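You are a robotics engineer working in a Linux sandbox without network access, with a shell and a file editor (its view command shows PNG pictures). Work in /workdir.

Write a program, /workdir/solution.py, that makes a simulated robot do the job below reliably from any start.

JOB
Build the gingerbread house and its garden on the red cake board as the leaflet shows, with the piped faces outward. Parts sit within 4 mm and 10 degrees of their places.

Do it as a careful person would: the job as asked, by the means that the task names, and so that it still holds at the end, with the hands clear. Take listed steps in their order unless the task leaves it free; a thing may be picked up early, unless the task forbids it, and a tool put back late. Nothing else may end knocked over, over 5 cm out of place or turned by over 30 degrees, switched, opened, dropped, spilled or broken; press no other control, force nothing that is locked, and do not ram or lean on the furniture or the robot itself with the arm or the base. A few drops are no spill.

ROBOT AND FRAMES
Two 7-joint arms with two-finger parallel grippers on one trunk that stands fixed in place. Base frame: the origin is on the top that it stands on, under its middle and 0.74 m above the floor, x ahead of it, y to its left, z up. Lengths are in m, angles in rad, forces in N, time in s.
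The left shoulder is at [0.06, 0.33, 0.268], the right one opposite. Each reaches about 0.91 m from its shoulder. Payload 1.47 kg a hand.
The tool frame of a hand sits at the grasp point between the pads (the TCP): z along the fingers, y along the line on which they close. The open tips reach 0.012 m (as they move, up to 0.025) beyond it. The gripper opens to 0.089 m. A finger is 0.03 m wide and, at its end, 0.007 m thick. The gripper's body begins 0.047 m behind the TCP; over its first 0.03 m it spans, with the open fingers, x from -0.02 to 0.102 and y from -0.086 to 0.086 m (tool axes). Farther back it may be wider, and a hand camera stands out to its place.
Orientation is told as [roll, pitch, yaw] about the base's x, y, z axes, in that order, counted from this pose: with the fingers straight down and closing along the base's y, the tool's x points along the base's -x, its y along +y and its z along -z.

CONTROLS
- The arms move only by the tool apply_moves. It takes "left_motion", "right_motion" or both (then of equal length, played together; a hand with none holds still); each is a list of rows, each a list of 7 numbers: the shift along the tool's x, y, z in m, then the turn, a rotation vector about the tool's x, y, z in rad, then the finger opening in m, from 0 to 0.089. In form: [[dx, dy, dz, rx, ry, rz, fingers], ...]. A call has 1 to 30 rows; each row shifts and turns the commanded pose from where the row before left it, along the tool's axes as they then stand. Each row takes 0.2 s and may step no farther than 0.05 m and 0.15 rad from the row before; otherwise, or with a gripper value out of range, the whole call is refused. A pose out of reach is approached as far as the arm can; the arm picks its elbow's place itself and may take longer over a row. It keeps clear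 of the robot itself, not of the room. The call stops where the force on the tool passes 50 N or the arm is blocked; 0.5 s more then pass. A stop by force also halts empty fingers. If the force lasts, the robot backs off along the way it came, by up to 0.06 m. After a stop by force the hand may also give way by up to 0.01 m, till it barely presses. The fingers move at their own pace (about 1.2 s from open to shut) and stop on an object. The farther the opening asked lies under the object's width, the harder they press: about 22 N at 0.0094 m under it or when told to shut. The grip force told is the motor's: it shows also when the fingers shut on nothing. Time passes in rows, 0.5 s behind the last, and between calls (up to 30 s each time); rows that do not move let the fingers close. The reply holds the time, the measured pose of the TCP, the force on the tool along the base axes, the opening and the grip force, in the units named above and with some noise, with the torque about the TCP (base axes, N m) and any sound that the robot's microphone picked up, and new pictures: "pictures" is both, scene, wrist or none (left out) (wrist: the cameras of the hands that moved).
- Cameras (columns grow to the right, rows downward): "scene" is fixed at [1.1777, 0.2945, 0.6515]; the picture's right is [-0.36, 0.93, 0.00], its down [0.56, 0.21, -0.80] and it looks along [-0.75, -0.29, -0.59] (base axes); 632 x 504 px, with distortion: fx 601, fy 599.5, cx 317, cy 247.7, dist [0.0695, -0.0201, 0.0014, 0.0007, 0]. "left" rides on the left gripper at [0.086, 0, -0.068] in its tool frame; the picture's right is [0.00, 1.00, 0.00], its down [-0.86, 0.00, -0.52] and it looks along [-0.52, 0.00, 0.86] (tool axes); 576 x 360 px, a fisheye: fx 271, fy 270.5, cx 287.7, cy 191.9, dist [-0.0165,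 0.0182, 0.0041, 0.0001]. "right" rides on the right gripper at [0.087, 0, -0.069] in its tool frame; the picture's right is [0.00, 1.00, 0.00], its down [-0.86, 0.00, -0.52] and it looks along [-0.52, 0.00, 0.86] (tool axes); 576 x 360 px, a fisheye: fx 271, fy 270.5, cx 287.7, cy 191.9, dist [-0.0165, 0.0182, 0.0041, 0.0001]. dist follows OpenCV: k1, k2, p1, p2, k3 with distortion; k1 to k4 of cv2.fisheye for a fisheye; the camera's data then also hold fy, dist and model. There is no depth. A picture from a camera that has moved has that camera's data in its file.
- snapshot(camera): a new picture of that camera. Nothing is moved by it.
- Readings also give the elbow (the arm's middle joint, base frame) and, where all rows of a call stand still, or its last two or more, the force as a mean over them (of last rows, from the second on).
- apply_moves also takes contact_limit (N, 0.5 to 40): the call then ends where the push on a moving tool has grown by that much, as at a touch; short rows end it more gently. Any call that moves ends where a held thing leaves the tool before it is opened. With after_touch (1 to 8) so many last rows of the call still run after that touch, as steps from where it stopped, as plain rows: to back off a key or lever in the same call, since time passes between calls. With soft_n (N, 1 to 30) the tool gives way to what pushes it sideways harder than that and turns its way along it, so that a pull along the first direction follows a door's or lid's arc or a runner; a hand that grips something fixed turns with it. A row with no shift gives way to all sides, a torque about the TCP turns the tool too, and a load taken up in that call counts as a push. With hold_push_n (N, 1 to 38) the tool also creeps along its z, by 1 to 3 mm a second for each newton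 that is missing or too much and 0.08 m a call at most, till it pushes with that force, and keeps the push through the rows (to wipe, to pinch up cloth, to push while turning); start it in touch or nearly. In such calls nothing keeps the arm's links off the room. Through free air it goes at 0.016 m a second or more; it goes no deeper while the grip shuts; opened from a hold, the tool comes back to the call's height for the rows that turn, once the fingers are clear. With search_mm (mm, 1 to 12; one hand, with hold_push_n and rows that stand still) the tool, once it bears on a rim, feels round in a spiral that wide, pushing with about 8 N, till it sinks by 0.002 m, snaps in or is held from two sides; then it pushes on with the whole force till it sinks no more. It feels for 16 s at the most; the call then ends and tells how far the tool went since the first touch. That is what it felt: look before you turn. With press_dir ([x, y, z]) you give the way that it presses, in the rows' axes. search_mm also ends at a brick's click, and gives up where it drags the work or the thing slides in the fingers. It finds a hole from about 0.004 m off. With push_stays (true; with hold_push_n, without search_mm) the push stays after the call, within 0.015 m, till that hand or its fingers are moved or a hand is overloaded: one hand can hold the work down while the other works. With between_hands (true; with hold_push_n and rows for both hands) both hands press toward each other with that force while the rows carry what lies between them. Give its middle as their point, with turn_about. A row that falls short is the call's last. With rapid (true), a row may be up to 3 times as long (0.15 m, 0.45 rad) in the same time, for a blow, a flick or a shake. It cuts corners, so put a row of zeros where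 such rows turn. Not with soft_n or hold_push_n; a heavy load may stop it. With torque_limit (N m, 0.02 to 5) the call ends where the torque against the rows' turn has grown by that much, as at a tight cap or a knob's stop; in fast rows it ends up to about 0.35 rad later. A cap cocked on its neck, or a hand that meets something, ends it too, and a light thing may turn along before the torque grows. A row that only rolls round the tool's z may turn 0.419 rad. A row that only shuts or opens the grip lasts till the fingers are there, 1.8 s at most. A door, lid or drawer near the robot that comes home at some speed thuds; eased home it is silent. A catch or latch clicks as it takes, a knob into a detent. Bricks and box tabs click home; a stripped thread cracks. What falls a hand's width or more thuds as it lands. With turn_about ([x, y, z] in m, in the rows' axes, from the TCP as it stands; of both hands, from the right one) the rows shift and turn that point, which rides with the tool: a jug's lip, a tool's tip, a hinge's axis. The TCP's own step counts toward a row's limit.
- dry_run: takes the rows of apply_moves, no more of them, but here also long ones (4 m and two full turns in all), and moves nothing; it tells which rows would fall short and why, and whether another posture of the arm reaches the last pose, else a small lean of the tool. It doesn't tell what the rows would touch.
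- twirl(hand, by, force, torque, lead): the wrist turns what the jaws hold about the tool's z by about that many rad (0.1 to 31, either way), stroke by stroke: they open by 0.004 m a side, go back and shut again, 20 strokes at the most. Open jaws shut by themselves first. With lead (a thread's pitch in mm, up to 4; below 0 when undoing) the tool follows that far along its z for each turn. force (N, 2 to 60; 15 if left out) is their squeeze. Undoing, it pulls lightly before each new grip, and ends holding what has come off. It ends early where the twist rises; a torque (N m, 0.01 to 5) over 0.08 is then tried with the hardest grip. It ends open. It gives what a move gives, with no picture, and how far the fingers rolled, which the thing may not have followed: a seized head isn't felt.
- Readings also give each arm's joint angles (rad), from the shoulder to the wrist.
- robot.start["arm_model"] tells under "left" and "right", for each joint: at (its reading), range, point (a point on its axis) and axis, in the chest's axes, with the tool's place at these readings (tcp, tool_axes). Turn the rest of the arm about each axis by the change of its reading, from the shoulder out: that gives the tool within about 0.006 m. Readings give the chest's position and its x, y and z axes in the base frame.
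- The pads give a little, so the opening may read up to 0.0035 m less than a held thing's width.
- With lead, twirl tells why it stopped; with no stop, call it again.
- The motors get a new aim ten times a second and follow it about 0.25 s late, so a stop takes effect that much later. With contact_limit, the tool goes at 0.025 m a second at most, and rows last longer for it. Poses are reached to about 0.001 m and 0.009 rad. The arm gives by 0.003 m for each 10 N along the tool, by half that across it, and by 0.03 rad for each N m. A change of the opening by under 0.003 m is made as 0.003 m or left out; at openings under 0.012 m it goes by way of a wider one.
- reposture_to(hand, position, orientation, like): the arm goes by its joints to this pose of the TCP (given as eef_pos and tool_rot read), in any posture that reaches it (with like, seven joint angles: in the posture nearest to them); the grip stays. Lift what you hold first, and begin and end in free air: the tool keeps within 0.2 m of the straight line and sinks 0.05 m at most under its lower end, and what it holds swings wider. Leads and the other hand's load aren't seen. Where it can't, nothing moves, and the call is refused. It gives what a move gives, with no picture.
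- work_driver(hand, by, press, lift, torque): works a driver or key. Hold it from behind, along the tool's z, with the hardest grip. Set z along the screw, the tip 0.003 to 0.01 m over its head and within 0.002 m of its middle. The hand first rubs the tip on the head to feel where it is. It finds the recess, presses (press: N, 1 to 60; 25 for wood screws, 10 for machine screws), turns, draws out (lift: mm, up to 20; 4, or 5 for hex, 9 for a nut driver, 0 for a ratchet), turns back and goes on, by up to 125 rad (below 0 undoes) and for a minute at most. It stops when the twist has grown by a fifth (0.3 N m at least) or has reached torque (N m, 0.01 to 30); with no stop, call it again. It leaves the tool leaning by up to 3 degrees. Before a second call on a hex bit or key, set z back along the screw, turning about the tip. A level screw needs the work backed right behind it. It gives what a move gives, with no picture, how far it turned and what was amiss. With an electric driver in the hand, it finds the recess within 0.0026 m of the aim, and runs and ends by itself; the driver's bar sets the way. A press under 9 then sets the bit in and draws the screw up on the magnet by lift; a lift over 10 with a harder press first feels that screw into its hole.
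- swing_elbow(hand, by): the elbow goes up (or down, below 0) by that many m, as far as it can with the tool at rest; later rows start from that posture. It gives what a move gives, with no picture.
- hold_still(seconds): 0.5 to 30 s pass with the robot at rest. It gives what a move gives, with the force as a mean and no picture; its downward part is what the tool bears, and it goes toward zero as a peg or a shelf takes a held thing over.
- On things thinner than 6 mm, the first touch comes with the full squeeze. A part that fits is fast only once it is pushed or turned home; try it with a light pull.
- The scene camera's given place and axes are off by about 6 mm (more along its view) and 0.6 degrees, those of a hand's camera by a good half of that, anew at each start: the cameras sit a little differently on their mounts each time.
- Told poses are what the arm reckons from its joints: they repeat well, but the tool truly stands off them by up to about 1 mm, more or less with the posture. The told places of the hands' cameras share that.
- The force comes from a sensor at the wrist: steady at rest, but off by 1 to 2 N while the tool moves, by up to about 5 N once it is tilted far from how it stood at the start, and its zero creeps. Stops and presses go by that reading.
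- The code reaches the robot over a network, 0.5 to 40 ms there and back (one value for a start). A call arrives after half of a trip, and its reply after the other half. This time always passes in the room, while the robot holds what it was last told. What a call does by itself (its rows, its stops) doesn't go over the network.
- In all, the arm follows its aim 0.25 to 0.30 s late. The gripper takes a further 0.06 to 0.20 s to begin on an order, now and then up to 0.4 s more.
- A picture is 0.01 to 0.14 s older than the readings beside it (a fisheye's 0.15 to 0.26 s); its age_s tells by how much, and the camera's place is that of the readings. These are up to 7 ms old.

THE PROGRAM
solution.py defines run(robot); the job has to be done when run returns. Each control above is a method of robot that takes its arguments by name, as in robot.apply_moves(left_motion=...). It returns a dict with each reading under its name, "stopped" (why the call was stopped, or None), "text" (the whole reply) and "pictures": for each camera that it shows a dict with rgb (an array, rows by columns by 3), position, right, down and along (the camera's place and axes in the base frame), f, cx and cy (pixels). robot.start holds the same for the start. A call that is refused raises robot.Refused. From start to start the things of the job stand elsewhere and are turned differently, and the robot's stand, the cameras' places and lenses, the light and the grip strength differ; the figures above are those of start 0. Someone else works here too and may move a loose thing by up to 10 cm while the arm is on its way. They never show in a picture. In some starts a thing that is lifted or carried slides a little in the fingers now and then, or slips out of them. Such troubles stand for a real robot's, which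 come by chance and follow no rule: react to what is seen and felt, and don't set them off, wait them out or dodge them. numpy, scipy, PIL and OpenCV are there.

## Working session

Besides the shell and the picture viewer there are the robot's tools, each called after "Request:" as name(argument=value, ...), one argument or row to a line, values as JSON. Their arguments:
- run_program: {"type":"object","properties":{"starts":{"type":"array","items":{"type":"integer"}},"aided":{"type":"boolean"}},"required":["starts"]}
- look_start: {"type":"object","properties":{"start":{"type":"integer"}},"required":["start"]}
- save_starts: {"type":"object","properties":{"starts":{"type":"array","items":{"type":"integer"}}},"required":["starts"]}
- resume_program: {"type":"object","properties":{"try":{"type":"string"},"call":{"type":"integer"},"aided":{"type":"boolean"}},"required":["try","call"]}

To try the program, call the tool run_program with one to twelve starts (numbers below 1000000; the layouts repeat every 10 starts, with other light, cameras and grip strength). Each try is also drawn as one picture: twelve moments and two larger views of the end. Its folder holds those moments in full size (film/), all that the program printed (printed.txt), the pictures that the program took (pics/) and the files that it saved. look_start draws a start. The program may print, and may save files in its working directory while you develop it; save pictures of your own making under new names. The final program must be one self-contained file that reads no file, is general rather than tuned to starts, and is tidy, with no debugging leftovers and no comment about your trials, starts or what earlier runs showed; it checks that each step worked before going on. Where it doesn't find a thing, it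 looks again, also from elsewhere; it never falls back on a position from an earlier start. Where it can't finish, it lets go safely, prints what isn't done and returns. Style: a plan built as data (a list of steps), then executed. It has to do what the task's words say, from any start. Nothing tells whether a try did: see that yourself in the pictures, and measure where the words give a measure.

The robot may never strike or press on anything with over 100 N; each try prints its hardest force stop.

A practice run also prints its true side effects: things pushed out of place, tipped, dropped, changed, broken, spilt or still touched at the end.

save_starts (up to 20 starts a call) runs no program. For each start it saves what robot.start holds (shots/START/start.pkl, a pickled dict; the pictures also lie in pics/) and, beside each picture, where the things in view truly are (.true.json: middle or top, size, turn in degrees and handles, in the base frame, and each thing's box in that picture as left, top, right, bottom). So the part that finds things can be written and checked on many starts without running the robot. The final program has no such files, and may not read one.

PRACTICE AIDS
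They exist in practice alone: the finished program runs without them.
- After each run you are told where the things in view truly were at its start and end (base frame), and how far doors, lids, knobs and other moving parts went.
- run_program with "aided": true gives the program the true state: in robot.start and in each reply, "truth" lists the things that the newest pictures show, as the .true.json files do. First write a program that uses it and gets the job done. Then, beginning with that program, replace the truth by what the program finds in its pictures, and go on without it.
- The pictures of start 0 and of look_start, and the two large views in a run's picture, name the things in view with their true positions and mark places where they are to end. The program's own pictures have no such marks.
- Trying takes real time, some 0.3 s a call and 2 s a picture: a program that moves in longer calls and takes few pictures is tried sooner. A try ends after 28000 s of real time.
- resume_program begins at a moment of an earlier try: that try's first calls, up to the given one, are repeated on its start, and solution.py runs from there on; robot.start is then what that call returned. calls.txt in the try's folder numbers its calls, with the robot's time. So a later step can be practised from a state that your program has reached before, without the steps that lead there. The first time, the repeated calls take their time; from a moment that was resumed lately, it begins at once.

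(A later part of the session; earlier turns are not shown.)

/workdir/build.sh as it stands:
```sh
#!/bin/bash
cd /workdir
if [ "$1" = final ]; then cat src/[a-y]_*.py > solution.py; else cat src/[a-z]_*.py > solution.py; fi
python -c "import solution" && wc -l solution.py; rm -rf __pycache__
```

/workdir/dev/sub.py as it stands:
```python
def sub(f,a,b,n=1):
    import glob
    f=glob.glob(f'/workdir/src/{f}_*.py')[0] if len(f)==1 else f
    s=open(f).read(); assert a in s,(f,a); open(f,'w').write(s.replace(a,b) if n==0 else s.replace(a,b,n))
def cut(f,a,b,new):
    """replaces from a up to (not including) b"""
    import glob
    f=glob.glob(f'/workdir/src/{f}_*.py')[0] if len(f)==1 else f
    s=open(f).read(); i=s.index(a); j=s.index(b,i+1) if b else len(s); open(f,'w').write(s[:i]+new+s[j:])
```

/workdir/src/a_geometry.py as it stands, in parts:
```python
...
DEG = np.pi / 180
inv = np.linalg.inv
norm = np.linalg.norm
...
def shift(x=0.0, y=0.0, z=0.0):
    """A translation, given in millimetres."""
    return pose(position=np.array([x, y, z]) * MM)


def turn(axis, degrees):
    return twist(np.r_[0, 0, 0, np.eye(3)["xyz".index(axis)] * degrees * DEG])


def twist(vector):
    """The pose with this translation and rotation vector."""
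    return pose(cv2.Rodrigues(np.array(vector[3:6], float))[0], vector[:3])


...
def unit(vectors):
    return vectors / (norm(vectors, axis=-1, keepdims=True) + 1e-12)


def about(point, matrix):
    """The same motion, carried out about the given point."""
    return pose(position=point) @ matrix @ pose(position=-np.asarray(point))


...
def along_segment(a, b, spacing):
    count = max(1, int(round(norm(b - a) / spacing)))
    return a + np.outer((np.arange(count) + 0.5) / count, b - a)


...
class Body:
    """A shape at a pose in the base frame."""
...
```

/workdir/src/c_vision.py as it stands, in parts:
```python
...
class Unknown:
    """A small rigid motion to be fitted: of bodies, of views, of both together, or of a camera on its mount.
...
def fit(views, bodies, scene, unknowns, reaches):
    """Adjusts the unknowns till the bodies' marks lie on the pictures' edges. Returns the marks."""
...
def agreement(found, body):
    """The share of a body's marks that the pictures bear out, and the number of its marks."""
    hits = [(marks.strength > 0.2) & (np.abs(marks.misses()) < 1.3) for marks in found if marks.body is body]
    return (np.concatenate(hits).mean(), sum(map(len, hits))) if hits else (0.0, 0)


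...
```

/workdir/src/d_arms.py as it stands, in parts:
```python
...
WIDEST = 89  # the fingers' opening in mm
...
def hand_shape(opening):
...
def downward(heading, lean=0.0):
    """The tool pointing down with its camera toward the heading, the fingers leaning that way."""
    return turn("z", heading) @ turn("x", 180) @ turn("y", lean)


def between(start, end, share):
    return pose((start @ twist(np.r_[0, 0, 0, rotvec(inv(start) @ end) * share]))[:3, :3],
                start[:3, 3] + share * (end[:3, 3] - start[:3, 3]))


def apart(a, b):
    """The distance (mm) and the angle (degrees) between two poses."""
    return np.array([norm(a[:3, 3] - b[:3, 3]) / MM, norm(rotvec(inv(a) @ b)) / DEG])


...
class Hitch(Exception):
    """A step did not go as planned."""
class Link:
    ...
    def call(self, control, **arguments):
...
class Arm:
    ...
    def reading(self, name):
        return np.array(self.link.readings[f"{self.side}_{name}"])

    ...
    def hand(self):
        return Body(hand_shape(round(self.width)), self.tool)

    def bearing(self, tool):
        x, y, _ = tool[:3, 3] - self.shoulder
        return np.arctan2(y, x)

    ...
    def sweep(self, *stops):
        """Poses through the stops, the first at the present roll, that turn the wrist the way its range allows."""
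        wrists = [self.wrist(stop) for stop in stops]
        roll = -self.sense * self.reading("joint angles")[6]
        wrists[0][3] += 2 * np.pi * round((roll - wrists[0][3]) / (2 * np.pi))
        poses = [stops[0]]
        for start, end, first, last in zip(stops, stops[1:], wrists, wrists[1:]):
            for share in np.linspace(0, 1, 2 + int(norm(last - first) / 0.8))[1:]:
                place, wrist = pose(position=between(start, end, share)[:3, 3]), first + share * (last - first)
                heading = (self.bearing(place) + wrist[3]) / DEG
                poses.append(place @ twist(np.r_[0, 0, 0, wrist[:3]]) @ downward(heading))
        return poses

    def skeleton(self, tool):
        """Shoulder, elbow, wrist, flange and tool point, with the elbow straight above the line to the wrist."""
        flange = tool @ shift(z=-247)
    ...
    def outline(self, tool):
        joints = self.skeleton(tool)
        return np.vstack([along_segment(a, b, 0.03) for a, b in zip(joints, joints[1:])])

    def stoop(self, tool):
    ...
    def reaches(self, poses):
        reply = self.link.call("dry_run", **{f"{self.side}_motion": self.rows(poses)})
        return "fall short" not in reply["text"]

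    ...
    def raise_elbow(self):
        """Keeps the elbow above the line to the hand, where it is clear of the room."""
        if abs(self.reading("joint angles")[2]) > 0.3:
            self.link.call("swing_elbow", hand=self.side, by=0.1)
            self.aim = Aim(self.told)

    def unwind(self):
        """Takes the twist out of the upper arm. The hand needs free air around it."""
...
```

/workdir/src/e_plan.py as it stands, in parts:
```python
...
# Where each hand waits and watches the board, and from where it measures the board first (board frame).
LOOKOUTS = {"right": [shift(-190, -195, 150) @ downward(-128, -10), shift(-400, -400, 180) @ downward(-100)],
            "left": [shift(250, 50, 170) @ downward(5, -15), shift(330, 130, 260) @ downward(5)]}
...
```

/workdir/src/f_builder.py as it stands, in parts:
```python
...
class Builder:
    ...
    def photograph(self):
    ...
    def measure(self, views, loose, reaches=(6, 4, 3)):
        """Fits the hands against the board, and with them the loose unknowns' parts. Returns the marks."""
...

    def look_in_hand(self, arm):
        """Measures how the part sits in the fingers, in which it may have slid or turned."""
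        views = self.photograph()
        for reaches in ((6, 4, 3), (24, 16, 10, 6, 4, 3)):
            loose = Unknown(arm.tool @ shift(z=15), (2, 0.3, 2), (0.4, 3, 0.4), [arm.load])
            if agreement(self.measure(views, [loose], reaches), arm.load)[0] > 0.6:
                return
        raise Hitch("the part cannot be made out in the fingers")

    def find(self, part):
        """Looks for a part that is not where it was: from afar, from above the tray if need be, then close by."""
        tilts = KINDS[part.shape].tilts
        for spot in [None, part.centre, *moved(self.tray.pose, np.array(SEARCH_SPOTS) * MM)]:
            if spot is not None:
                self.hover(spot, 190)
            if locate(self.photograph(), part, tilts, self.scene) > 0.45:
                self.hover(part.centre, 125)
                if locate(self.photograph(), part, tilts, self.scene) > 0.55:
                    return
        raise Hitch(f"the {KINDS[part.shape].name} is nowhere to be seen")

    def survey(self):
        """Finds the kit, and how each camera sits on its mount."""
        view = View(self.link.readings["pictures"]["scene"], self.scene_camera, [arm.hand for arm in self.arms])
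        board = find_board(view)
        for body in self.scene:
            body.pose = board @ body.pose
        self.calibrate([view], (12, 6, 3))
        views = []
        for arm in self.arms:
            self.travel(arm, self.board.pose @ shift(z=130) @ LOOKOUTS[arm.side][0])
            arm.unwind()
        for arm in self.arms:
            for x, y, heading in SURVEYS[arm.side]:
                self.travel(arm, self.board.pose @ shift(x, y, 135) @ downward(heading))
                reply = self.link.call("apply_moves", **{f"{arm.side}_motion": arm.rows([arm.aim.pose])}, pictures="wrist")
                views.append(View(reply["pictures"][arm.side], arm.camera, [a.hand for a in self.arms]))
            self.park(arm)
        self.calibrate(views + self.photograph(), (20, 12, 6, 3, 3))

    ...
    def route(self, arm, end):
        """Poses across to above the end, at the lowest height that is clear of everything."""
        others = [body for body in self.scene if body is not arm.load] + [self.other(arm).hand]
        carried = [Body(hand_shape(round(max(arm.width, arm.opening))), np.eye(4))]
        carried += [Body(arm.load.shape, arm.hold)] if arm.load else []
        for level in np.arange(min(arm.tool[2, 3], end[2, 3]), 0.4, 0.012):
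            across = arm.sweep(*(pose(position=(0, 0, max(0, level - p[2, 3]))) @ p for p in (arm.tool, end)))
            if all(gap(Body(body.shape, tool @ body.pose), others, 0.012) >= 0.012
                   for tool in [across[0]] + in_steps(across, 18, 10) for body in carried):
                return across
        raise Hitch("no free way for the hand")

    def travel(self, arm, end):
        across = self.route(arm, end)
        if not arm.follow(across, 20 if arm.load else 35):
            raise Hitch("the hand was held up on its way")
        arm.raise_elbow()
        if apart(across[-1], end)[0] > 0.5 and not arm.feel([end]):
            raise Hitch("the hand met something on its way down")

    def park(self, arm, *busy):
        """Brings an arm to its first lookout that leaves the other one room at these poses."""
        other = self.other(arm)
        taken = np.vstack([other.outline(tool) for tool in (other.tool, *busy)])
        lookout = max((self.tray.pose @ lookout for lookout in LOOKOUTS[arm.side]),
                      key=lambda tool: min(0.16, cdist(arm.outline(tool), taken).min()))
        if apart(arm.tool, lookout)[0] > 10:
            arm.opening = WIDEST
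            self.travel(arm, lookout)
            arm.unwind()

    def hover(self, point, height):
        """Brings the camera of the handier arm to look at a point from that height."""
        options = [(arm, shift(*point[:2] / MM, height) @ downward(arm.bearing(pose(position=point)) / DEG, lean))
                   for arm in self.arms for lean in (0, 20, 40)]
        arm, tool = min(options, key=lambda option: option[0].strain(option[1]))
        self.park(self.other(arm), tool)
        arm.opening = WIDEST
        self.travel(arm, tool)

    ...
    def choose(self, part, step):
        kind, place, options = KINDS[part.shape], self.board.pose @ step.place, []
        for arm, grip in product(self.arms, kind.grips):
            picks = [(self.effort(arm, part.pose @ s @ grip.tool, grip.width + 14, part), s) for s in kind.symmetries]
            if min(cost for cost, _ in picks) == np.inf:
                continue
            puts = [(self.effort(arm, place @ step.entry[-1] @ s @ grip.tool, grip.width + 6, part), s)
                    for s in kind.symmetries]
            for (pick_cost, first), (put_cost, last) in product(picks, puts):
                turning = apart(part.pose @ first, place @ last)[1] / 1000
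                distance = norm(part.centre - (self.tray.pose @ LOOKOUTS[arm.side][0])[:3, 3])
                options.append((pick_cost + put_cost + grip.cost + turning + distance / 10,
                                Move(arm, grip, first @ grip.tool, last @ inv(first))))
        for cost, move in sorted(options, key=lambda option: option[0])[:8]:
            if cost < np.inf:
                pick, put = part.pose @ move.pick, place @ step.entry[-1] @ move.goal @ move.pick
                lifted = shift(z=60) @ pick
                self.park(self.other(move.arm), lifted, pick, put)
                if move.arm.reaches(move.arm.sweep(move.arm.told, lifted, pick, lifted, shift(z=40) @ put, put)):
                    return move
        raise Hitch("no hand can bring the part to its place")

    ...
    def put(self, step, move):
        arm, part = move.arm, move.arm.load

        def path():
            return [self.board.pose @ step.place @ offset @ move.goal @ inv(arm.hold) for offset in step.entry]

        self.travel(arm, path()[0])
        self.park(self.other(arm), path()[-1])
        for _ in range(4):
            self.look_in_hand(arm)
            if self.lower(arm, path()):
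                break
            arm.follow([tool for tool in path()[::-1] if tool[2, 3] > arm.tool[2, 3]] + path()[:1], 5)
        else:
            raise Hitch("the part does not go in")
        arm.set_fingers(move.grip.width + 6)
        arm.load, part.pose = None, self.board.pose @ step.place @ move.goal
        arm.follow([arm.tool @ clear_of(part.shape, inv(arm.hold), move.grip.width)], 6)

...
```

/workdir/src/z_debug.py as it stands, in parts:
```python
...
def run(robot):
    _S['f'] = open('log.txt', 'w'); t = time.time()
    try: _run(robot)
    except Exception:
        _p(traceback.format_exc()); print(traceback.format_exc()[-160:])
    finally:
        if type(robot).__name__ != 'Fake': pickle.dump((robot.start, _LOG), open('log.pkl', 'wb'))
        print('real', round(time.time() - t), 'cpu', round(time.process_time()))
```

View /workdir/v/a.png

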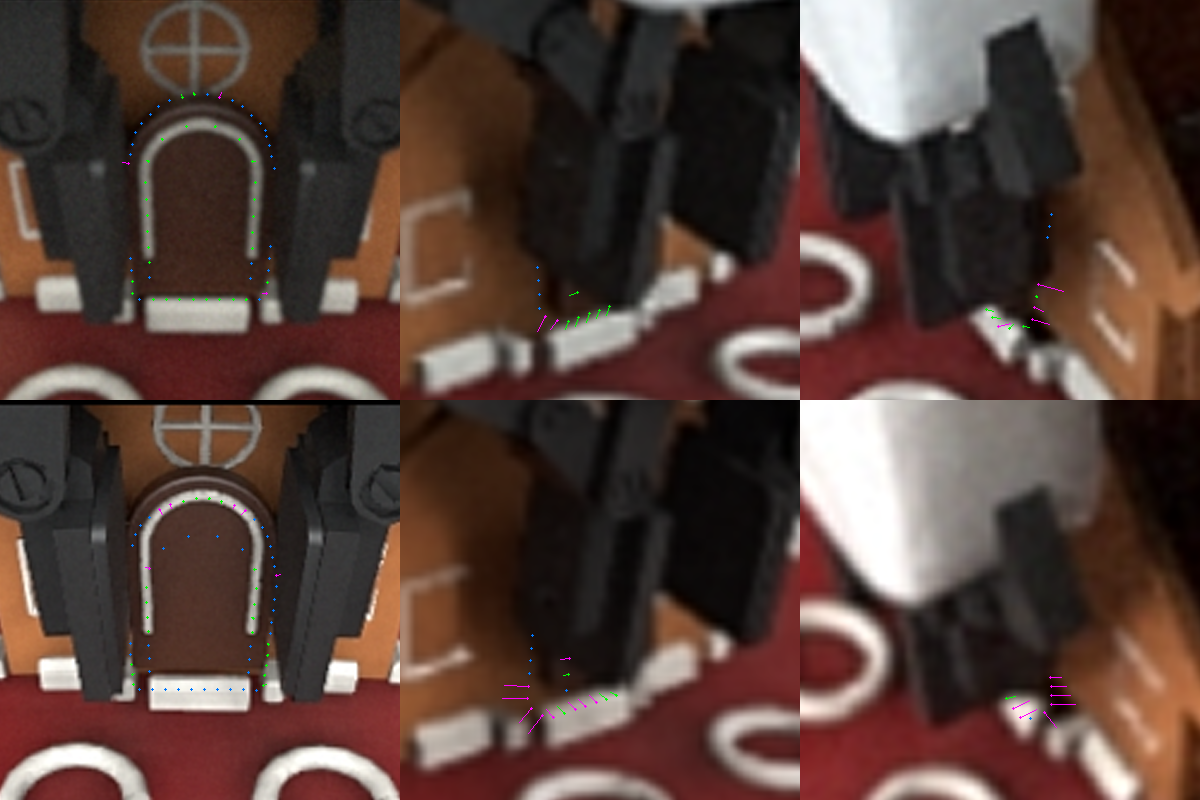

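```bash
cd /workdir/dev && python - <<'E'
from sub import *
cut('f','    def look_in_hand','    def find','''    def look_in_hand(self, arm):
        """Measures how the part sits in the fingers, in which it may have slid or turned."""
        views, part, pads = self.photograph(), arm.load, arm.tool @ shift(z=15)
        firm = agreement(self.measure(views, [Unknown(pads, 0.15, 0.15, [part])]), part)[0]
        slid = agreement(fit(views, [part], self.scene, [Unknown(pads, (3, 0.1, 3), (0.1, 5, 0.1), [part])],
                             (16, 10, 6, 4, 3)), part)[0]
        if slid > firm + 0.12:
            arm.hold = inv(arm.tool) @ part.pose
        part.pose = arm.tool @ arm.hold

''')
sub('f','''        carried = [Body(hand_shape(round(max(arm.width, arm.opening))), np.eye(4))]
''','''        openings = np.linspace(arm.width, arm.opening, 1 + int(abs(arm.width - arm.opening) + 18) // 20)
        carried = [Body(hand_shape(round(opening)), np.eye(4)) for opening in openings]
''')
sub('f','''max((self.tray.pose @ lookout for lookout in LOOKOUTS[arm.side]),
''','''max(self.tray.pose @ LOOKOUTS[arm.side], ASIDE[arm.side],
''')
sub('f','LOOKOUTS[arm.side][0]','LOOKOUTS[arm.side]',0)
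sub('f','''"""Brings an arm to its first lookout that leaves the other one room at these poses."""''','''"""Brings an arm to its lookout, or aside if the other one needs the room to get to these poses."""''')
cut('e','LOOKOUTS = ','SURVEYS','''LOOKOUTS = {"right": shift(-190, -195, 150) @ downward(-128, -10), "left": shift(250, 50, 170) @ downward(5, -15)}
ASIDE = {"right": shift(150, -690, 180) @ downward(-76), "left": shift(560, 370, 280) @ downward(50)}  # base frame
SEARCH_SPOTS = [(0, -60, 0), (0, 110, 0), (-230, -60, 0), (230, -60, 0), (-230, 90, 0), (230, 90, 0)]
''')
sub('d','''        joints = self.skeleton(tool)
        return np.vstack([along_segment(a, b, 0.03) for a, b in zip(joints, joints[1:])])
''','''        """Points along the arm, and one in the housing that stands out beside its shoulder."""
        joints = self.skeleton(tool)
        housing = self.shoulder + 0.07 * self.sense * unit(np.cross((0, 0, 1), joints[2] - self.shoulder))
        return np.vstack([housing] + [along_segment(a, b, 0.03) for a, b in zip(joints[1:], joints[2:])])
''')
cut('d','        for start, end, first, last in zip(stops','        return poses','''        for start, end, first, last in zip(stops, stops[1:], wrists, wrists[1:]):
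            swing = (self.bearing(end) - self.bearing(start)) / DEG
            unswung = about(self.shoulder, turn("z", -swing)) @ end
            for share in np.linspace(0, 1, 2 + int(max(norm(last - first) / 0.8, abs(swing) / 30)))[1:]:
                place = about(self.shoulder, turn("z", share * swing)) @ between(start, unswung, share)
                wrist = first + share * (last - first)
                heading = (self.bearing(place) + wrist[3]) / DEG
                poses.append(twist(np.r_[place[:3, 3], wrist[:3]]) @ downward(heading))
''')
sub('d','''"""Poses through the stops, the first at the present roll, that turn the wrist the way its range allows."""''','''"""Poses round the shoulder through the stops, turning the wrist the way its range allows."""''')
sub('d','''        if abs(self.reading("joint angles")[2]) > 0.3:
            self.link.call("swing_elbow", hand=self.side, by=0.1)
''','''        sag = self.skeleton(self.told)[1, 2] - self.reading("elbow")[2]
        if sag > 0.012 and abs(self.reading("joint angles")[2]) > 0.3:
            self.link.call("swing_elbow", hand=self.side, by=float(sag))
''')
sub('z',"print(traceback.format_exc()[-160:])","print(traceback.format_exc()[-60:])")
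E
../build.sh; python fake.py 7;  grep "STEP\|move\|HITCH\|Error\|-[67][0-9][0-9]\." /tmp/log.txt | cut -c13-60 | sed 's/  */ /g' | tr '\n' ';'; tail -1 /tmp/log.txt
```

```text
1277 solution.py
real 13 cpu 13
 STEP front gable; move left [ 0. 0. 90.7 180. 0. 0.; STEP back gable; move left [ 0. 0. 90.7 180. 0. 0.; STEP left side panel; move left [ 0. 0. 52.7 180. 0. 0.; STEP right side panel; move left [ -0. -0. 52.7 0. 180. 0.; STEP door; move left [ 0. -15.9 37.4 -123.1 123.1; STEP right roof panel; move left [ -0. -0. 76.7 0. 180. 0.; STEP left roof panel; move left [ 0. 0. 76.7 180. 0. 0.; STEP wafer roll on the ridge; move right [ 0. 0. 30.5 180. 0. 0; STEP left forked tree; move left [ 0. 0. 60.1 127.3 -127.3; STEP right forked tree; move left [ 0. 0. 60.1 127.3 -127.3; STEP left pointed tree; apply r 19 [-663.1 -356.8 180. ] q [0. ; move left [ 0. 0. 72.8 127.3 -127.3; STEP right pointed tree; move left [ 0. 0. 72.8 127.3 -127.3; STEP left fence; move right [ -0. 0. 31.8 127.3 127.3 0; STEP right fence; move left [ 0. -0. 31.8 127.3 -127.3; STEP back left drop; move right [ 0. -0. 32.5 127.3 -127.; STEP back right drop; move left [ 0. -0. 32.5 127.3 -127.3; STEP front left drop; move right [ 0. -0. 32.5 127.3 -127.; STEP front right drop; move left [ 0. 6.5 34.6 119.3 -119.3;[274  522.6] PLACED front right drop [ 0. -0. -0.  0.  0.  0.]
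```

```bash
cd /workdir/dev && python - <<'E'
from sub import *
cut('f','    def park(','    def hover','''    def berths(self, arm, *busy):
        """Where an arm may wait: first its lookout, unless the other one needs that room to get to these poses."""
        other = self.other(arm)
        taken = np.vstack([other.outline(tool) for tool in (other.tool, *busy)])
        return sorted([self.tray.pose @ LOOKOUTS[arm.side], ASIDE[arm.side]],
                      key=lambda tool: cdist(arm.outline(tool), taken).min() < 0.16)

    def park(self, arm, berth=None):
        berth = self.berths(arm)[0] if berth is None else berth
        if apart(arm.tool, berth)[0] > 10:
            arm.opening = WIDEST
            self.travel(arm, berth)
            arm.unwind()

    def make_room(self, arm, *tools):
        self.park(self.other(arm), self.berths(self.other(arm), *tools)[0])

''')
sub('f','self.park(self.other(arm), tool)','self.make_room(arm, tool)')
sub('f','self.park(self.other(arm), path()[-1])','self.make_room(arm, path()[-1])')
cut('f','        for cost, move in sorted(options','        raise Hitch("no hand','''        moves = [move for cost, move in sorted(options, key=lambda option: option[0])[:8] if cost < np.inf]
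        for choice, move in product((0, 1), moves):
            pick, put = part.pose @ move.pick, place @ step.entry[-1] @ move.goal @ move.pick
            arm, lifted = move.arm, shift(z=60) @ pick
            self.park(self.other(arm), self.berths(self.other(arm), lifted, pick, put)[choice])
            if arm.reaches(arm.sweep(arm.told, lifted, pick, lifted, shift(z=40) @ put, put)):
                return move
''')
sub('d','''        """Points along the arm, and one in the housing that stands out beside its shoulder."""
        joints = self.skeleton(tool)
        housing = self.shoulder + 0.07 * self.sense * unit(np.cross((0, 0, 1), joints[2] - self.shoulder))
        return np.vstack([housing] + [along_segment(a, b, 0.03) for a, b in zip(joints[1:], joints[2:])])
''','''        """Points along the forearm and the hand."""
        joints = self.skeleton(tool)
        return np.vstack([along_segment(a, b, 0.03) for a, b in zip(joints[1:], joints[2:])])
''')
sub('e','shift(150, -690, 180) @ downward(-76)','shift(100, -700, 180) @ downward(-120)')
E
../build.sh; python fake.py 0;  tail -1 /tmp/log.txt
```

```text
1282 solution.py
real 12 cpu 12
[277  535.5] PLACED front right drop [-0. -0. -0.  0.  0.  0.]
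```

Request:
run_program(
  starts=[0,2,3,7],
  aided=true,
)

```text
start 0: the program ran to its end; ended at 701 s after 360 calls; force stops 0; side effects: wg drop1 is still touched; picture: runs/014_start0/film.png
truly, at the start (base frame, m): red cake board middle [0.458, 0.094, 0.02], turned 45.0 degrees; gingerbread gable middle [0.217, 0.004, 0.058], turned 45.0 degrees; gingerbread gable middle [0.552, 0.334, 0.058], turned 45.0 degrees; gingerbread roof panel middle [0.262, -0.042, 0.043], turned 45.0 degrees; gingerbread roof panel middle [0.597, 0.288, 0.043], turned 45.0 degrees; gingerbread side panel middle [0.329, -0.067, 0.036], turned 45.0 degrees; gingerbread side panel middle [0.621, 0.22, 0.036], turned 45.0 degrees; chocolate door middle [0.187, -0.116, 0.033], turned 45.0 degrees; forked tree biscuit middle [0.258, -0.137, 0.043], turned 45.0 degrees; pointed tree biscuit middle [0.311, -0.177, 0.052], turned 45.0 degrees; gingerbread fence middle [0.378, -0.11, 0.026], turned 45.0 degrees; forked tree biscuit middle [0.693, 0.29, 0.043], turned 45.0 degrees; pointed tree biscuit middle [0.731, 0.237, 0.052], turned 45.0 degrees; gingerbread fence middle [0.663, 0.17, 0.026], turned 45.0 degrees; wafer roll middle [0.573, -0.023, 0.019], turned -45.0 degrees; yellow fruit drop middle [0.431, -0.149, 0.021], turned 45.0 degrees
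truly, at the end (base frame, m): red cake board middle [0.458, 0.094, 0.02], turned 45.0 degrees; gingerbread gable middle [0.458, 0.094, 0.07], turned 45.0 degrees; gingerbread gable middle [0.398, 0.156, 0.07], turned -136.0 degrees; gingerbread roof panel middle [0.406, 0.102, 0.099], turned -45.0 degrees; gingerbread roof panel middle [0.452, 0.148, 0.099], turned 135.0 degrees; gingerbread side panel middle [0.462, 0.157, 0.048], turned 135.0 degrees; chocolate door middle [0.463, 0.088, 0.045], turned 45.0 degrees; forked tree biscuit middle [0.357, 0.055, 0.055], turned 45.0 degrees; pointed tree biscuit middle [0.356, 0.054, 0.064], turned 135.0 degrees; gingerbread fence middle [0.453, -0.029, 0.038], turned 45.0 degrees; forked tree biscuit middle [0.5, 0.195, 0.055], turned 45.0 degrees; pointed tree biscuit middle [0.5, 0.194, 0.064], turned -45.0 degrees; gingerbread fence middle [0.582, 0.097, 0.038], turned 45.0 degrees; wafer roll middle [0.428, 0.125, 0.126], turned -136.0 degrees; yellow fruit drop middle [0.473, 0.041, 0.033], turned 45.0 degrees; purple fruit drop middle [0.506, 0.083, 0.047], turned 128.0 degrees
HITCH 305 pick the part is not where it was
HITCH 360 put the part does not go in
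 does not go in")
<run_path>.Hitch: the part does not go in

real 885 cpu 46

start 2: the program ran to its end; ended at 242 s after 114 calls; force stops 0; side effects: wg door is still touched; ginger house leaflet is still touched; picture: runs/014_start2/film.png
truly, at the start (base frame, m): red cake board middle [0.414, 0.028, 0.02], turned 47.0 degrees; gingerbread gable middle [0.177, -0.073, 0.058], turned 47.0 degrees; gingerbread gable middle [0.498, 0.271, 0.058], turned 47.0 degrees; gingerbread roof panel middle [0.225, -0.117, 0.043], turned 47.0 degrees; gingerbread roof panel middle [0.545, 0.227, 0.043], turned 47.0 degrees; gingerbread side panel middle [0.293, -0.139, 0.036], turned 47.0 degrees; gingerbread side panel middle [0.572, 0.161, 0.036], turned 47.0 degrees; chocolate door middle [0.154, -0.194, 0.033], turned 47.0 degrees; forked tree biscuit middle [0.225, -0.213, 0.043], turned 47.0 degrees; pointed tree biscuit middle [0.279, -0.25, 0.052], turned 47.0 degrees; gingerbread fence middle [0.344, -0.18, 0.026], turned 47.0 degrees; forked tree biscuit middle [0.64, 0.234, 0.043], turned 47.0 degrees; pointed tree biscuit middle [0.681, 0.182, 0.052], turned 47.0 degrees; gingerbread fence middle [0.617, 0.113, 0.026], turned 47.0 degrees; wafer roll middle [0.535, -0.085, 0.019], turned -43.0 degrees; yellow fruit drop middle [0.398, -0.217, 0.021], turned 47.0 degrees
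truly, at the end (base frame, m): red cake board middle [0.414, 0.028, 0.02], turned 47.0 degrees; gingerbread gable middle [0.415, 0.028, 0.07], turned 48.0 degrees; gingerbread gable middle [0.352, 0.086, 0.07], turned -133.0 degrees; gingerbread roof panel middle [0.225, -0.117, 0.043], turned 47.0 degrees; gingerbread roof panel middle [0.545, 0.227, 0.043], turned 47.0 degrees; gingerbread side panel middle [0.351, 0.022, 0.048], turned -43.0 degrees; gingerbread side panel middle [0.415, 0.09, 0.048], turned 137.0 degrees; chocolate door middle [0.153, -0.196, 0.054], turned 47.0 degrees; forked tree biscuit middle [0.225, -0.213, 0.043], turned 47.0 degrees; pointed tree biscuit middle [0.279, -0.25, 0.052], turned 47.0 degrees; gingerbread fence middle [0.344, -0.18, 0.026], turned 47.0 degrees; forked tree biscuit middle [0.64, 0.234, 0.043], turned 47.0 degrees; pointed tree biscuit middle [0.681, 0.182, 0.052], turned 47.0 degrees; gingerbread fence middle [0.617, 0.113, 0.026], turned 47.0 degrees; wafer roll middle [0.535, -0.085, 0.019], turned -43.0 degrees; yellow fruit drop middle [0.398, -0.217, 0.021], turned 47.0 degrees
HITCH 114 put the hand was held up on its way
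its way")
<run_path>.Hitch: the hand was held up on its way

real 282 cpu 16

start 3: the program ran to its end; ended at 667 s after 340 calls; force stops 0; side effects: none; picture: runs/014_start3/film.png
truly, at the start (base frame, m): red cake board middle [0.42, 0.032, 0.02], turned 44.0 degrees; gingerbread gable middle [0.179, -0.057, 0.058], turned 44.0 degrees; gingerbread gable middle [0.515, 0.271, 0.058], turned 44.0 degrees; gingerbread roof panel middle [0.224, -0.103, 0.043], turned 44.0 degrees; gingerbread roof panel middle [0.561, 0.225, 0.043], turned 44.0 degrees; gingerbread side panel middle [0.291, -0.129, 0.036], turned 44.0 degrees; gingerbread side panel middle [0.584, 0.157, 0.036], turned 44.0 degrees; chocolate door middle [0.149, -0.177, 0.033], turned 44.0 degrees; forked tree biscuit middle [0.219, -0.199, 0.043], turned 44.0 degrees; pointed tree biscuit middle [0.272, -0.238, 0.052], turned 44.0 degrees; gingerbread fence middle [0.34, -0.172, 0.026], turned 44.0 degrees; forked tree biscuit middle [0.656, 0.227, 0.043], turned 44.0 degrees; pointed tree biscuit middle [0.694, 0.173, 0.052], turned 44.0 degrees; gingerbread fence middle [0.626, 0.107, 0.026], turned 44.0 degrees; wafer roll middle [0.535, -0.086, 0.019], turned -46.0 degrees; yellow fruit drop middle [0.392, -0.212, 0.021], turned 44.0 degrees
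truly, at the end (base frame, m): red cake board middle [0.42, 0.032, 0.02], turned 44.0 degrees; gingerbread gable middle [0.42, 0.032, 0.07], turned 44.0 degrees; gingerbread gable middle [0.361, 0.092, 0.07], turned -136.0 degrees; gingerbread roof panel middle [0.368, 0.039, 0.099], turned -45.0 degrees; gingerbread roof panel middle [0.414, 0.085, 0.099], turned 135.0 degrees; gingerbread side panel middle [0.357, 0.03, 0.048], turned -46.0 degrees; gingerbread side panel middle [0.424, 0.094, 0.048], turned 135.0 degrees; chocolate door middle [0.425, 0.026, 0.045], turned 45.0 degrees; forked tree biscuit middle [0.319, -0.007, 0.055], turned 44.0 degrees; pointed tree biscuit middle [0.319, -0.007, 0.064], turned 134.0 degrees; gingerbread fence middle [0.416, -0.092, 0.038], turned 44.0 degrees; forked tree biscuit middle [0.462, 0.132, 0.055], turned 44.0 degrees; pointed tree biscuit middle [0.463, 0.131, 0.064], turned 134.0 degrees; gingerbread fence middle [0.544, 0.033, 0.038], turned 44.0 degrees; wafer roll middle [0.391, 0.062, 0.126], turned 44.0 degrees; yellow fruit drop middle [0.435, -0.021, 0.033], turned 44.0 degrees
real 806 cpu 51

start 7: the program ran to its end; ended at 283 s after 126 calls; force stops 0; side effects: wg side1 is still touched; picture: runs/014_start7/film.png
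truly, at the start (base frame, m): red cake board middle [0.391, 0.023, 0.02], turned 43.0 degrees; gingerbread gable middle [0.148, -0.06, 0.058], turned 43.0 degrees; gingerbread gable middle [0.491, 0.26, 0.058], turned 43.0 degrees; gingerbread roof panel middle [0.192, -0.108, 0.043], turned 43.0 degrees; gingerbread roof panel middle [0.536, 0.213, 0.043], turned 43.0 degrees; gingerbread side panel middle [0.259, -0.135, 0.036], turned 43.0 degrees; gingerbread side panel middle [0.558, 0.145, 0.036], turned 43.0 degrees; chocolate door middle [0.115, -0.179, 0.033], turned 43.0 degrees; forked tree biscuit middle [0.185, -0.203, 0.043], turned 43.0 degrees; pointed tree biscuit middle [0.237, -0.244, 0.052], turned 43.0 degrees; gingerbread fence middle [0.307, -0.179, 0.026], turned 43.0 degrees; forked tree biscuit middle [0.631, 0.213, 0.043], turned 43.0 degrees; pointed tree biscuit middle [0.668, 0.159, 0.052], turned 43.0 degrees; gingerbread fence middle [0.599, 0.094, 0.026], turned 43.0 degrees; wafer roll middle [0.504, -0.097, 0.019], turned -47.0 degrees; yellow fruit drop middle [0.358, -0.22, 0.021], turned 43.0 degrees
truly, at the end (base frame, m): red cake board middle [0.398, 0.035, 0.02], turned 43.0 degrees; gingerbread gable middle [0.404, 0.028, 0.069], turned 43.0 degrees; gingerbread gable middle [0.329, 0.108, 0.067], turned -137.0 degrees; gingerbread roof panel middle [0.192, -0.108, 0.043], turned 43.0 degrees; gingerbread roof panel middle [0.536, 0.213, 0.043], turned 43.0 degrees; gingerbread side panel middle [0.328, 0.022, 0.048], turned -48.0 degrees; gingerbread side panel middle [0.393, 0.089, 0.119], turned 163.0 degrees; chocolate door middle [0.115, -0.179, 0.033], turned 43.0 degrees; forked tree biscuit middle [0.185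, -0.203, 0.043], turned 43.0 degrees; pointed tree biscuit middle [0.237, -0.244, 0.052], turned 43.0 degrees; gingerbread fence middle [0.307, -0.179, 0.026], turned 43.0 degrees; forked tree biscuit middle [0.631, 0.213, 0.043], turned 43.0 degrees; pointed tree biscuit middle [0.668, 0.159, 0.052], turned 43.0 degrees; gingerbread fence middle [0.599, 0.094, 0.026], turned 43.0 degrees; wafer roll middle [0.504, -0.097, 0.019], turned -47.0 degrees; yellow fruit drop middle [0.358, -0.22, 0.021], turned 43.0 degrees
HITCH 126 put the part does not go in
 does not go in")
<run_path>.Hitch: the part does not go in

real 346 cpu 16
```

```bash
cd /workdir && ls && ls src dev && wc -l src/*.py && cat lg build.sh && ls -d */ | head -50
```

```text
build.sh
dev
lg
pics
runs
shots
solution.py
src
start0
v
dev:
D0.pkl
base.py
c1.py
crop.py
e1.py
e2.py
e3.py
e4.py
e5.py
e6.py
exp1.py
exp2.py
fake.py
g1.py
k1.py
lib.py
mont.py
mot0.py
rep.py
show.py
sol009.py
sub.py
t1.py
t2.py
t3.py
t4.py
t5.py
t6.py
t7.py
v1.py
v2.py
v3.py

src:
a_geometry.py
b_kit.py
c_vision.py
d_arms.py
e_plan.py
f_builder.py
z_debug.py
  163 src/a_geometry.py
  112 src/b_kit.py
  312 src/c_vision.py
  230 src/d_arms.py
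  102 src/e_plan.py
  285 src/f_builder.py
   78 src/z_debug.py
 1282 total
#!/bin/bash
# lg run from to
sed -n "/$2/,/${3:-HITCH}/p" /workdir/runs/$1/log.txt | sed 's/ q \[[^]]*\]//; s/  */ /g; s/apply //' | cut -c1-${W:-230}
#!/bin/bash
cd /workdir
if [ "$1" = final ]; then cat src/[a-y]_*.py > solution.py; else cat src/[a-z]_*.py > solution.py; fi
python -c "import solution" && wc -l solution.py; rm -rf __pycache__
dev/
pics/
runs/
shots/
src/
start0/
v/
```

```bash
cd /workdir && cat src/a_geometry.py src/b_kit.py
```

```text
"""Builds the gingerbread house and its garden on the cake board, in the leaflet's order.

Every thing is modelled as convex pieces. The same models are fitted to the pictures to find
where things are, and checked against the hands to choose grasps and paths.
"""
from dataclasses import dataclass
from functools import lru_cache
from itertools import product

import cv2
import numpy as np
from scipy.ndimage import map_coordinates
from scipy.spatial import ConvexHull
from scipy.spatial.distance import cdist
from scipy.spatial.transform import Rotation

MM = 0.001
DEG = np.pi / 180
inv = np.linalg.inv
norm = np.linalg.norm


# ---------------------------------------------------------------- poses and solids

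def pose(rotation=np.eye(3), position=(0, 0, 0)):
    matrix = np.eye(4)
    matrix[:3, :3] = rotation
    matrix[:3, 3] = position
    return matrix


def shift(x=0.0, y=0.0, z=0.0):
    """A translation, given in millimetres."""
    return pose(position=np.array([x, y, z]) * MM)


def turn(axis, degrees):
    return twist(np.r_[0, 0, 0, np.eye(3)["xyz".index(axis)] * degrees * DEG])


def twist(vector):
    """The pose with this translation and rotation vector."""
    return pose(cv2.Rodrigues(np.array(vector[3:6], float))[0], vector[:3])


def rotvec(matrix):
    return Rotation.from_matrix(matrix[:3, :3]).as_rotvec()


def moved(matrix, points):
    return np.asarray(points) @ matrix[:3, :3].T + matrix[:3, 3]


def unit(vectors):
    return vectors / (norm(vectors, axis=-1, keepdims=True) + 1e-12)


def about(point, matrix):
    """The same motion, carried out about the given point."""
    return pose(position=point) @ matrix @ pose(position=-np.asarray(point))


def box(xs, ys, zs):
    return np.array(list(product(xs, ys, zs)), float)


def along_segment(a, b, spacing):
    count = max(1, int(round(norm(b - a) / spacing)))
    return a + np.outer((np.arange(count) + 0.5) / count, b - a)


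class Shape:
    """A solid of convex pieces (corner lists in mm), with lines of piping on it."""

    def __init__(self, colour, pieces, piping=(), spacing=3.0):
        self.colour = colour
        self.pieces = pieces = [np.array(piece, float) * MM for piece in pieces]
        self.corners = np.vstack(pieces)
        self.low, self.high = self.corners.min(0), self.corners.max(0)
        self.centre = (self.low + self.high) / 2
        self.radius = norm(self.corners - self.centre, axis=1).max()
        self.middles = np.array([(p.min(0) + p.max(0)) / 2 for p in pieces])
        self.radii = np.array([norm(p - m, axis=1).max() for p, m in zip(pieces, self.middles)])
        faces, edges = [], []
        for piece in pieces:
            hull = ConvexHull(piece)
            faces.append(np.unique(hull.equations.round(7), axis=0))
            for face, neighbours in enumerate(hull.neighbors):
                for corner, other in enumerate(neighbours):
                    normals = hull.equations[[face, other], :3]
                    if other > face and normals[0] @ normals[1] < 0.9999:
                        a, b = piece[np.delete(hull.simplices[face], corner)]
                        edges += [(p, unit(b - a), *normals) for p in along_segment(a, b, spacing * MM)]
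        most = max(map(len, faces))
        self.planes = np.array([np.resize(planes, (most, 4)) for planes in faces])
        self.edges = np.array(edges)  # point, tangent and the two faces' normals
        self.points = np.vstack([self.corners, self.edges[:, 0]])
        strokes = [(a, b) for line in piping for a, b in zip(line[:-1] * MM, line[1:] * MM)]
        self.piping = np.array([(p, unit(b - a)) for a, b in strokes
                                for p in along_segment(a, b, 4 * MM)]).reshape(-1, 2, 3)

    def cast(self, origin, rays):
        """How far each unit ray goes until it meets the solid."""
        depth = np.full(len(rays), np.inf)
        offsets = self.middles - origin
        ray, piece = np.nonzero((offsets ** 2).sum(1) - (rays @ offsets.T) ** 2 < self.radii ** 2)
        slope = np.einsum("pkj,pj->pk", self.planes[piece, :, :3], rays[ray]) + 1e-15
        reach = -(self.planes @ np.r_[origin, 1])[piece] / slope
        enter = np.where(slope < 0, reach, -np.inf).max(1)
        hit = (enter > 0) & (enter < np.where(slope > 0, reach, np.inf).min(1))
        np.minimum.at(depth, ray[hit], enter[hit])
        return depth

    def distance(self, points, limit):
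        """Each point's distance from the solid (negative inside), up to the limit."""
        result = np.full(len(points), limit)
        near = np.nonzero(((points > self.low - limit) & (points < self.high + limit)).all(1))[0]
        point, piece = np.nonzero(norm(points[near, None] - self.middles, axis=2) < self.radii + limit)
        planes = self.planes[piece]
        height = np.einsum("pkj,pj->pk", planes[..., :3], points[near[point]]) + planes[..., 3]
        np.minimum.at(result, near[point], height.max(1))
        return result


@dataclass(eq=False)
class Body:
    """A shape at a pose in the base frame."""
    shape: Shape
    pose: np.ndarray

    @property
    def centre(self):
        return moved(self.pose, self.shape.centre)

    @property
    def points(self):
        return moved(self.pose, self.shape.points)


def gap(body, others, limit=0.01):
    """The least distance between a body and the others, up to the limit."""
    least = limit
    for other in others:
        if norm(body.centre - other.centre) < body.shape.radius + other.shape.radius + limit:
            relative = inv(other.pose) @ body.pose
            least = min(least, other.shape.distance(moved(relative, body.shape.points), limit).min(),
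                        body.shape.distance(moved(inv(relative), other.shape.points), limit).min())
    return least


def cast(bodies, origin, rays):
    """The index of the body that each ray meets first (-1 for none), and how far off."""
    depth, index = np.full(len(rays), np.inf), np.full(len(rays), -1)
    for number, body in enumerate(bodies):
        offset = body.centre - origin
        near = np.nonzero(offset @ offset - (rays @ offset) ** 2 < body.shape.radius ** 2)[0]
        if len(near):
            reach = body.shape.cast(moved(inv(body.pose), origin), rays[near] @ body.pose[:3, :3])
            closer = reach < depth[near]
            depth[near[closer]], index[near[closer]] = reach[closer], number
    return index, depth


# ---------------------------------------------------------------- the kit (millimetres)
# Board frame: origin on the table under the board's middle, x along it, y toward its back.
# Part frame: origin in the middle of the foot, x along a biscuit, its piped face toward -y.

TRAY_TOP, BOARD_TOP, HALF_THICK, ROOF_PITCH = 10, 22, 3.5, 35
MIDDLE = 42.4  # y of the house's middle; its front gable stands at y = 0


def mirrored(points):
    return [(-x, z) for x, z in points]


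def pair(points):
    return [points, mirrored(points)]


def symmetric(half):
    return half + mirrored(half)[::-1]


def arc(z, radius, start, stop):
    return [(radius * np.cos(a), z + radius * np.sin(a)) for a in np.arange(start, stop + 1, 30) * DEG]


def window(left, right, low, high):
    return [(left, low), (right, low), (right, high), (left, high), (left, low)]


def biscuit(colour, outlines, lines, piped_faces=(-1,)):
    pieces = [[(x, y, z) for x, z in outline for y in (-HALF_THICK, HALF_THICK)] for outline in outlines]
    piping = [np.array([(x, face * (HALF_THICK + 0.4), z) for x, z in line])
              for line in lines for face in piped_faces]
    return Shape(colour, pieces, piping)


def lathed(profile):
    return [(r * np.cos(a), r * np.sin(a), z) for r, z in profile for a in np.arange(0, 360, 20) * DEG]


def bead(x, y, length, heading=0, floor=BOARD_TOP):
    section = symmetric([(3, 0), (3, 5.5), (1.2, 8)])
    corners = [(end, across, z) for across, z in section for end in (-length / 2, length / 2)]
    return moved(turn("z", heading), corners) + (x, y, floor)


def slot(x, y, length, heading=0, floor=BOARD_TOP):
    dx, dy, _ = moved(turn("z", heading), (0, 6.9, 0))
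    return [bead(x + side * dx, y + side * dy, length, heading, floor) for side in (-1, 1)]


def ring(x, y):
    section = [(13.7 + 3 * np.cos(a), 0, 2.4 + 3 * np.sin(a)) for a in np.arange(-45, 226, 45) * DEG]
    return [np.vstack([moved(turn("z", a + step), section) for step in (0, 22.5)]) + (x, y, BOARD_TOP)
            for a in np.arange(0, 360, 22.5)]


def icing_guides():
    pieces = [bead(0, 6.9, 80), bead(0, -15, 24), *slot(0, 2 * MIDDLE, 64)]
    for side in (-1, 1):
        pieces += [bead(side * 31.2, -6.9, 17.6), *slot(side * 46.5, MIDDLE, 48, 90), *slot(side * 90, -85, 48),
                   *slot(side * 82, MIDDLE, 16), *slot(side * 118, MIDDLE, 16),
                   *ring(side * 27, -48.2), *ring(side * 27, -88.2)]
        stops = [(53.4, 0), (53.4, 2 * MIDDLE), (18.4, -10), (68.6, MIDDLE), (131.4, MIDDLE),
                 (56.6, -85), (123.4, -85)]
        pieces += [bead(side * x, y, 10, 90) for x, y in stops]
    return Shape("white", pieces, spacing=5)


def tree(outlines):
    chevrons = [[(7, 20), (14.5, 15), (22, 17)], [(7, 34), (12, 29), (17, 31)], [(7, 48.5), (9.7, 44), (12, 46)]]
    return biscuit("green", outlines, [line for chevron in chevrons for line in pair(chevron)], (-1, 1))


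GABLE = biscuit("ginger",
                [symmetric([(50, 0), (50, 60), (0, 95)]),
                 *pair([(50, 43), (60.2, 44.6), (57.3, 54.9), (50, 60)]),
                 *pair([(60.2, 44.6), (68.4, 57), (61.9, 61.4), (57.3, 54.9)])],
                [arc(66, 10, 0, 360), *pair(window(25, 41, 20, 40))])
SIDE = biscuit("ginger", [window(-38, 38, 0, 52)], pair(window(8, 28, 16, 38)))
ROOF = biscuit("ginger", [window(-57.5, 57.5, 0, 66)],
               [[(-50 + 6.25 * k, z + sign * 9 * (k % 2 == 0)) for k in range(17)]
                for z in (15, 33, 51) for sign in (-1, 1)])
DOOR = biscuit("chocolate", [[(-15, 0), (15, 0)] + arc(31, 15, 0, 180)],
               [[(11, 4)] + arc(31, 11, 0, 180) + [(-11, 4)]])
POSTS = (-22.5, -7.5, 7.5, 22.5)
FENCE = biscuit("ginger", [[(x - 7.5, 0), (x + 7.5, 0), (x + 7.5, 26.5), (x, 33.5), (x - 7.5, 26.5)] for x in POSTS],
                [[(-27, 19), (27, 19)]] + [[(x, 11), (x, 28)] for x in POSTS], (-1, 1))
FORKED_TREE = tree([window(-4, 4, 0, 40), *pair([(4, 0), (28, 0), (28, 8), (8.8, 66), (5.5, 66), (4, 63)])])
POINTED_TREE = tree([symmetric([(4, 40.5), (4, 76.8), (1.5, 84)]),
                     *pair([(5.5, 0), (28, 0), (28, 8), (4, 76.8), (4, 3)])])
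WAFER = Shape("wafer", [[(z, x, y + 9) for x, y, z in lathed([(9, -55), (9, 55)])]], spacing=5)
YELLOW_DROP, PURPLE_DROP = (Shape(colour, [lathed([(10, 0), (9.7, 14), (6, 21.5)])])
                            for colour in ("yellow", "purple"))
BOARD = Shape("red", [box((-140, 140), (-110, 110), (TRAY_TOP, BOARD_TOP))], spacing=8)
GUIDES = icing_guides()
TRAY = Shape("teal", [box((-386, 386), (-186, 149), (0, TRAY_TOP))], spacing=25)
TABLE = Shape("grey", [box((-480, 520), (-290, 300), (-30, 0))], spacing=100)
LEAFLET = Shape("grey", [[(x, y, z) for x in (-280, 300) for y, z in ((165, 0), (400, 0), (400, 290), (300, 290))]],
                spacing=30)

# How the kit is packed on its tray: shape, x, y and the length of its rack.
PACKING = [(DOOR, -340, 40, 22), (WAFER, 0, -165, 0),
           (PURPLE_DROP, -250, -155, 0), (YELLOW_DROP, -190, -155, 0),
           (PURPLE_DROP, 190, -155, 0), (YELLOW_DROP, 250, -155, 0)]
PACKING += [(shape, side * x, y, rack) for side in (-1, 1) for shape, x, y, rack in (
    (GABLE, 235, 105, 80), (ROOF, 235, 40, 80), (SIDE, 205, -25, 54),
    (FORKED_TREE, 305, -25, 42), (POINTED_TREE, 295, -90, 42), (FENCE, 200, -90, 42))]
RACKS = Shape("teal", [piece for _, x, y, rack in PACKING if rack for piece in slot(x, y, rack, floor=TRAY_TOP)],
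              spacing=10)
GROUND = (TABLE, TRAY, RACKS, BOARD, GUIDES)
```

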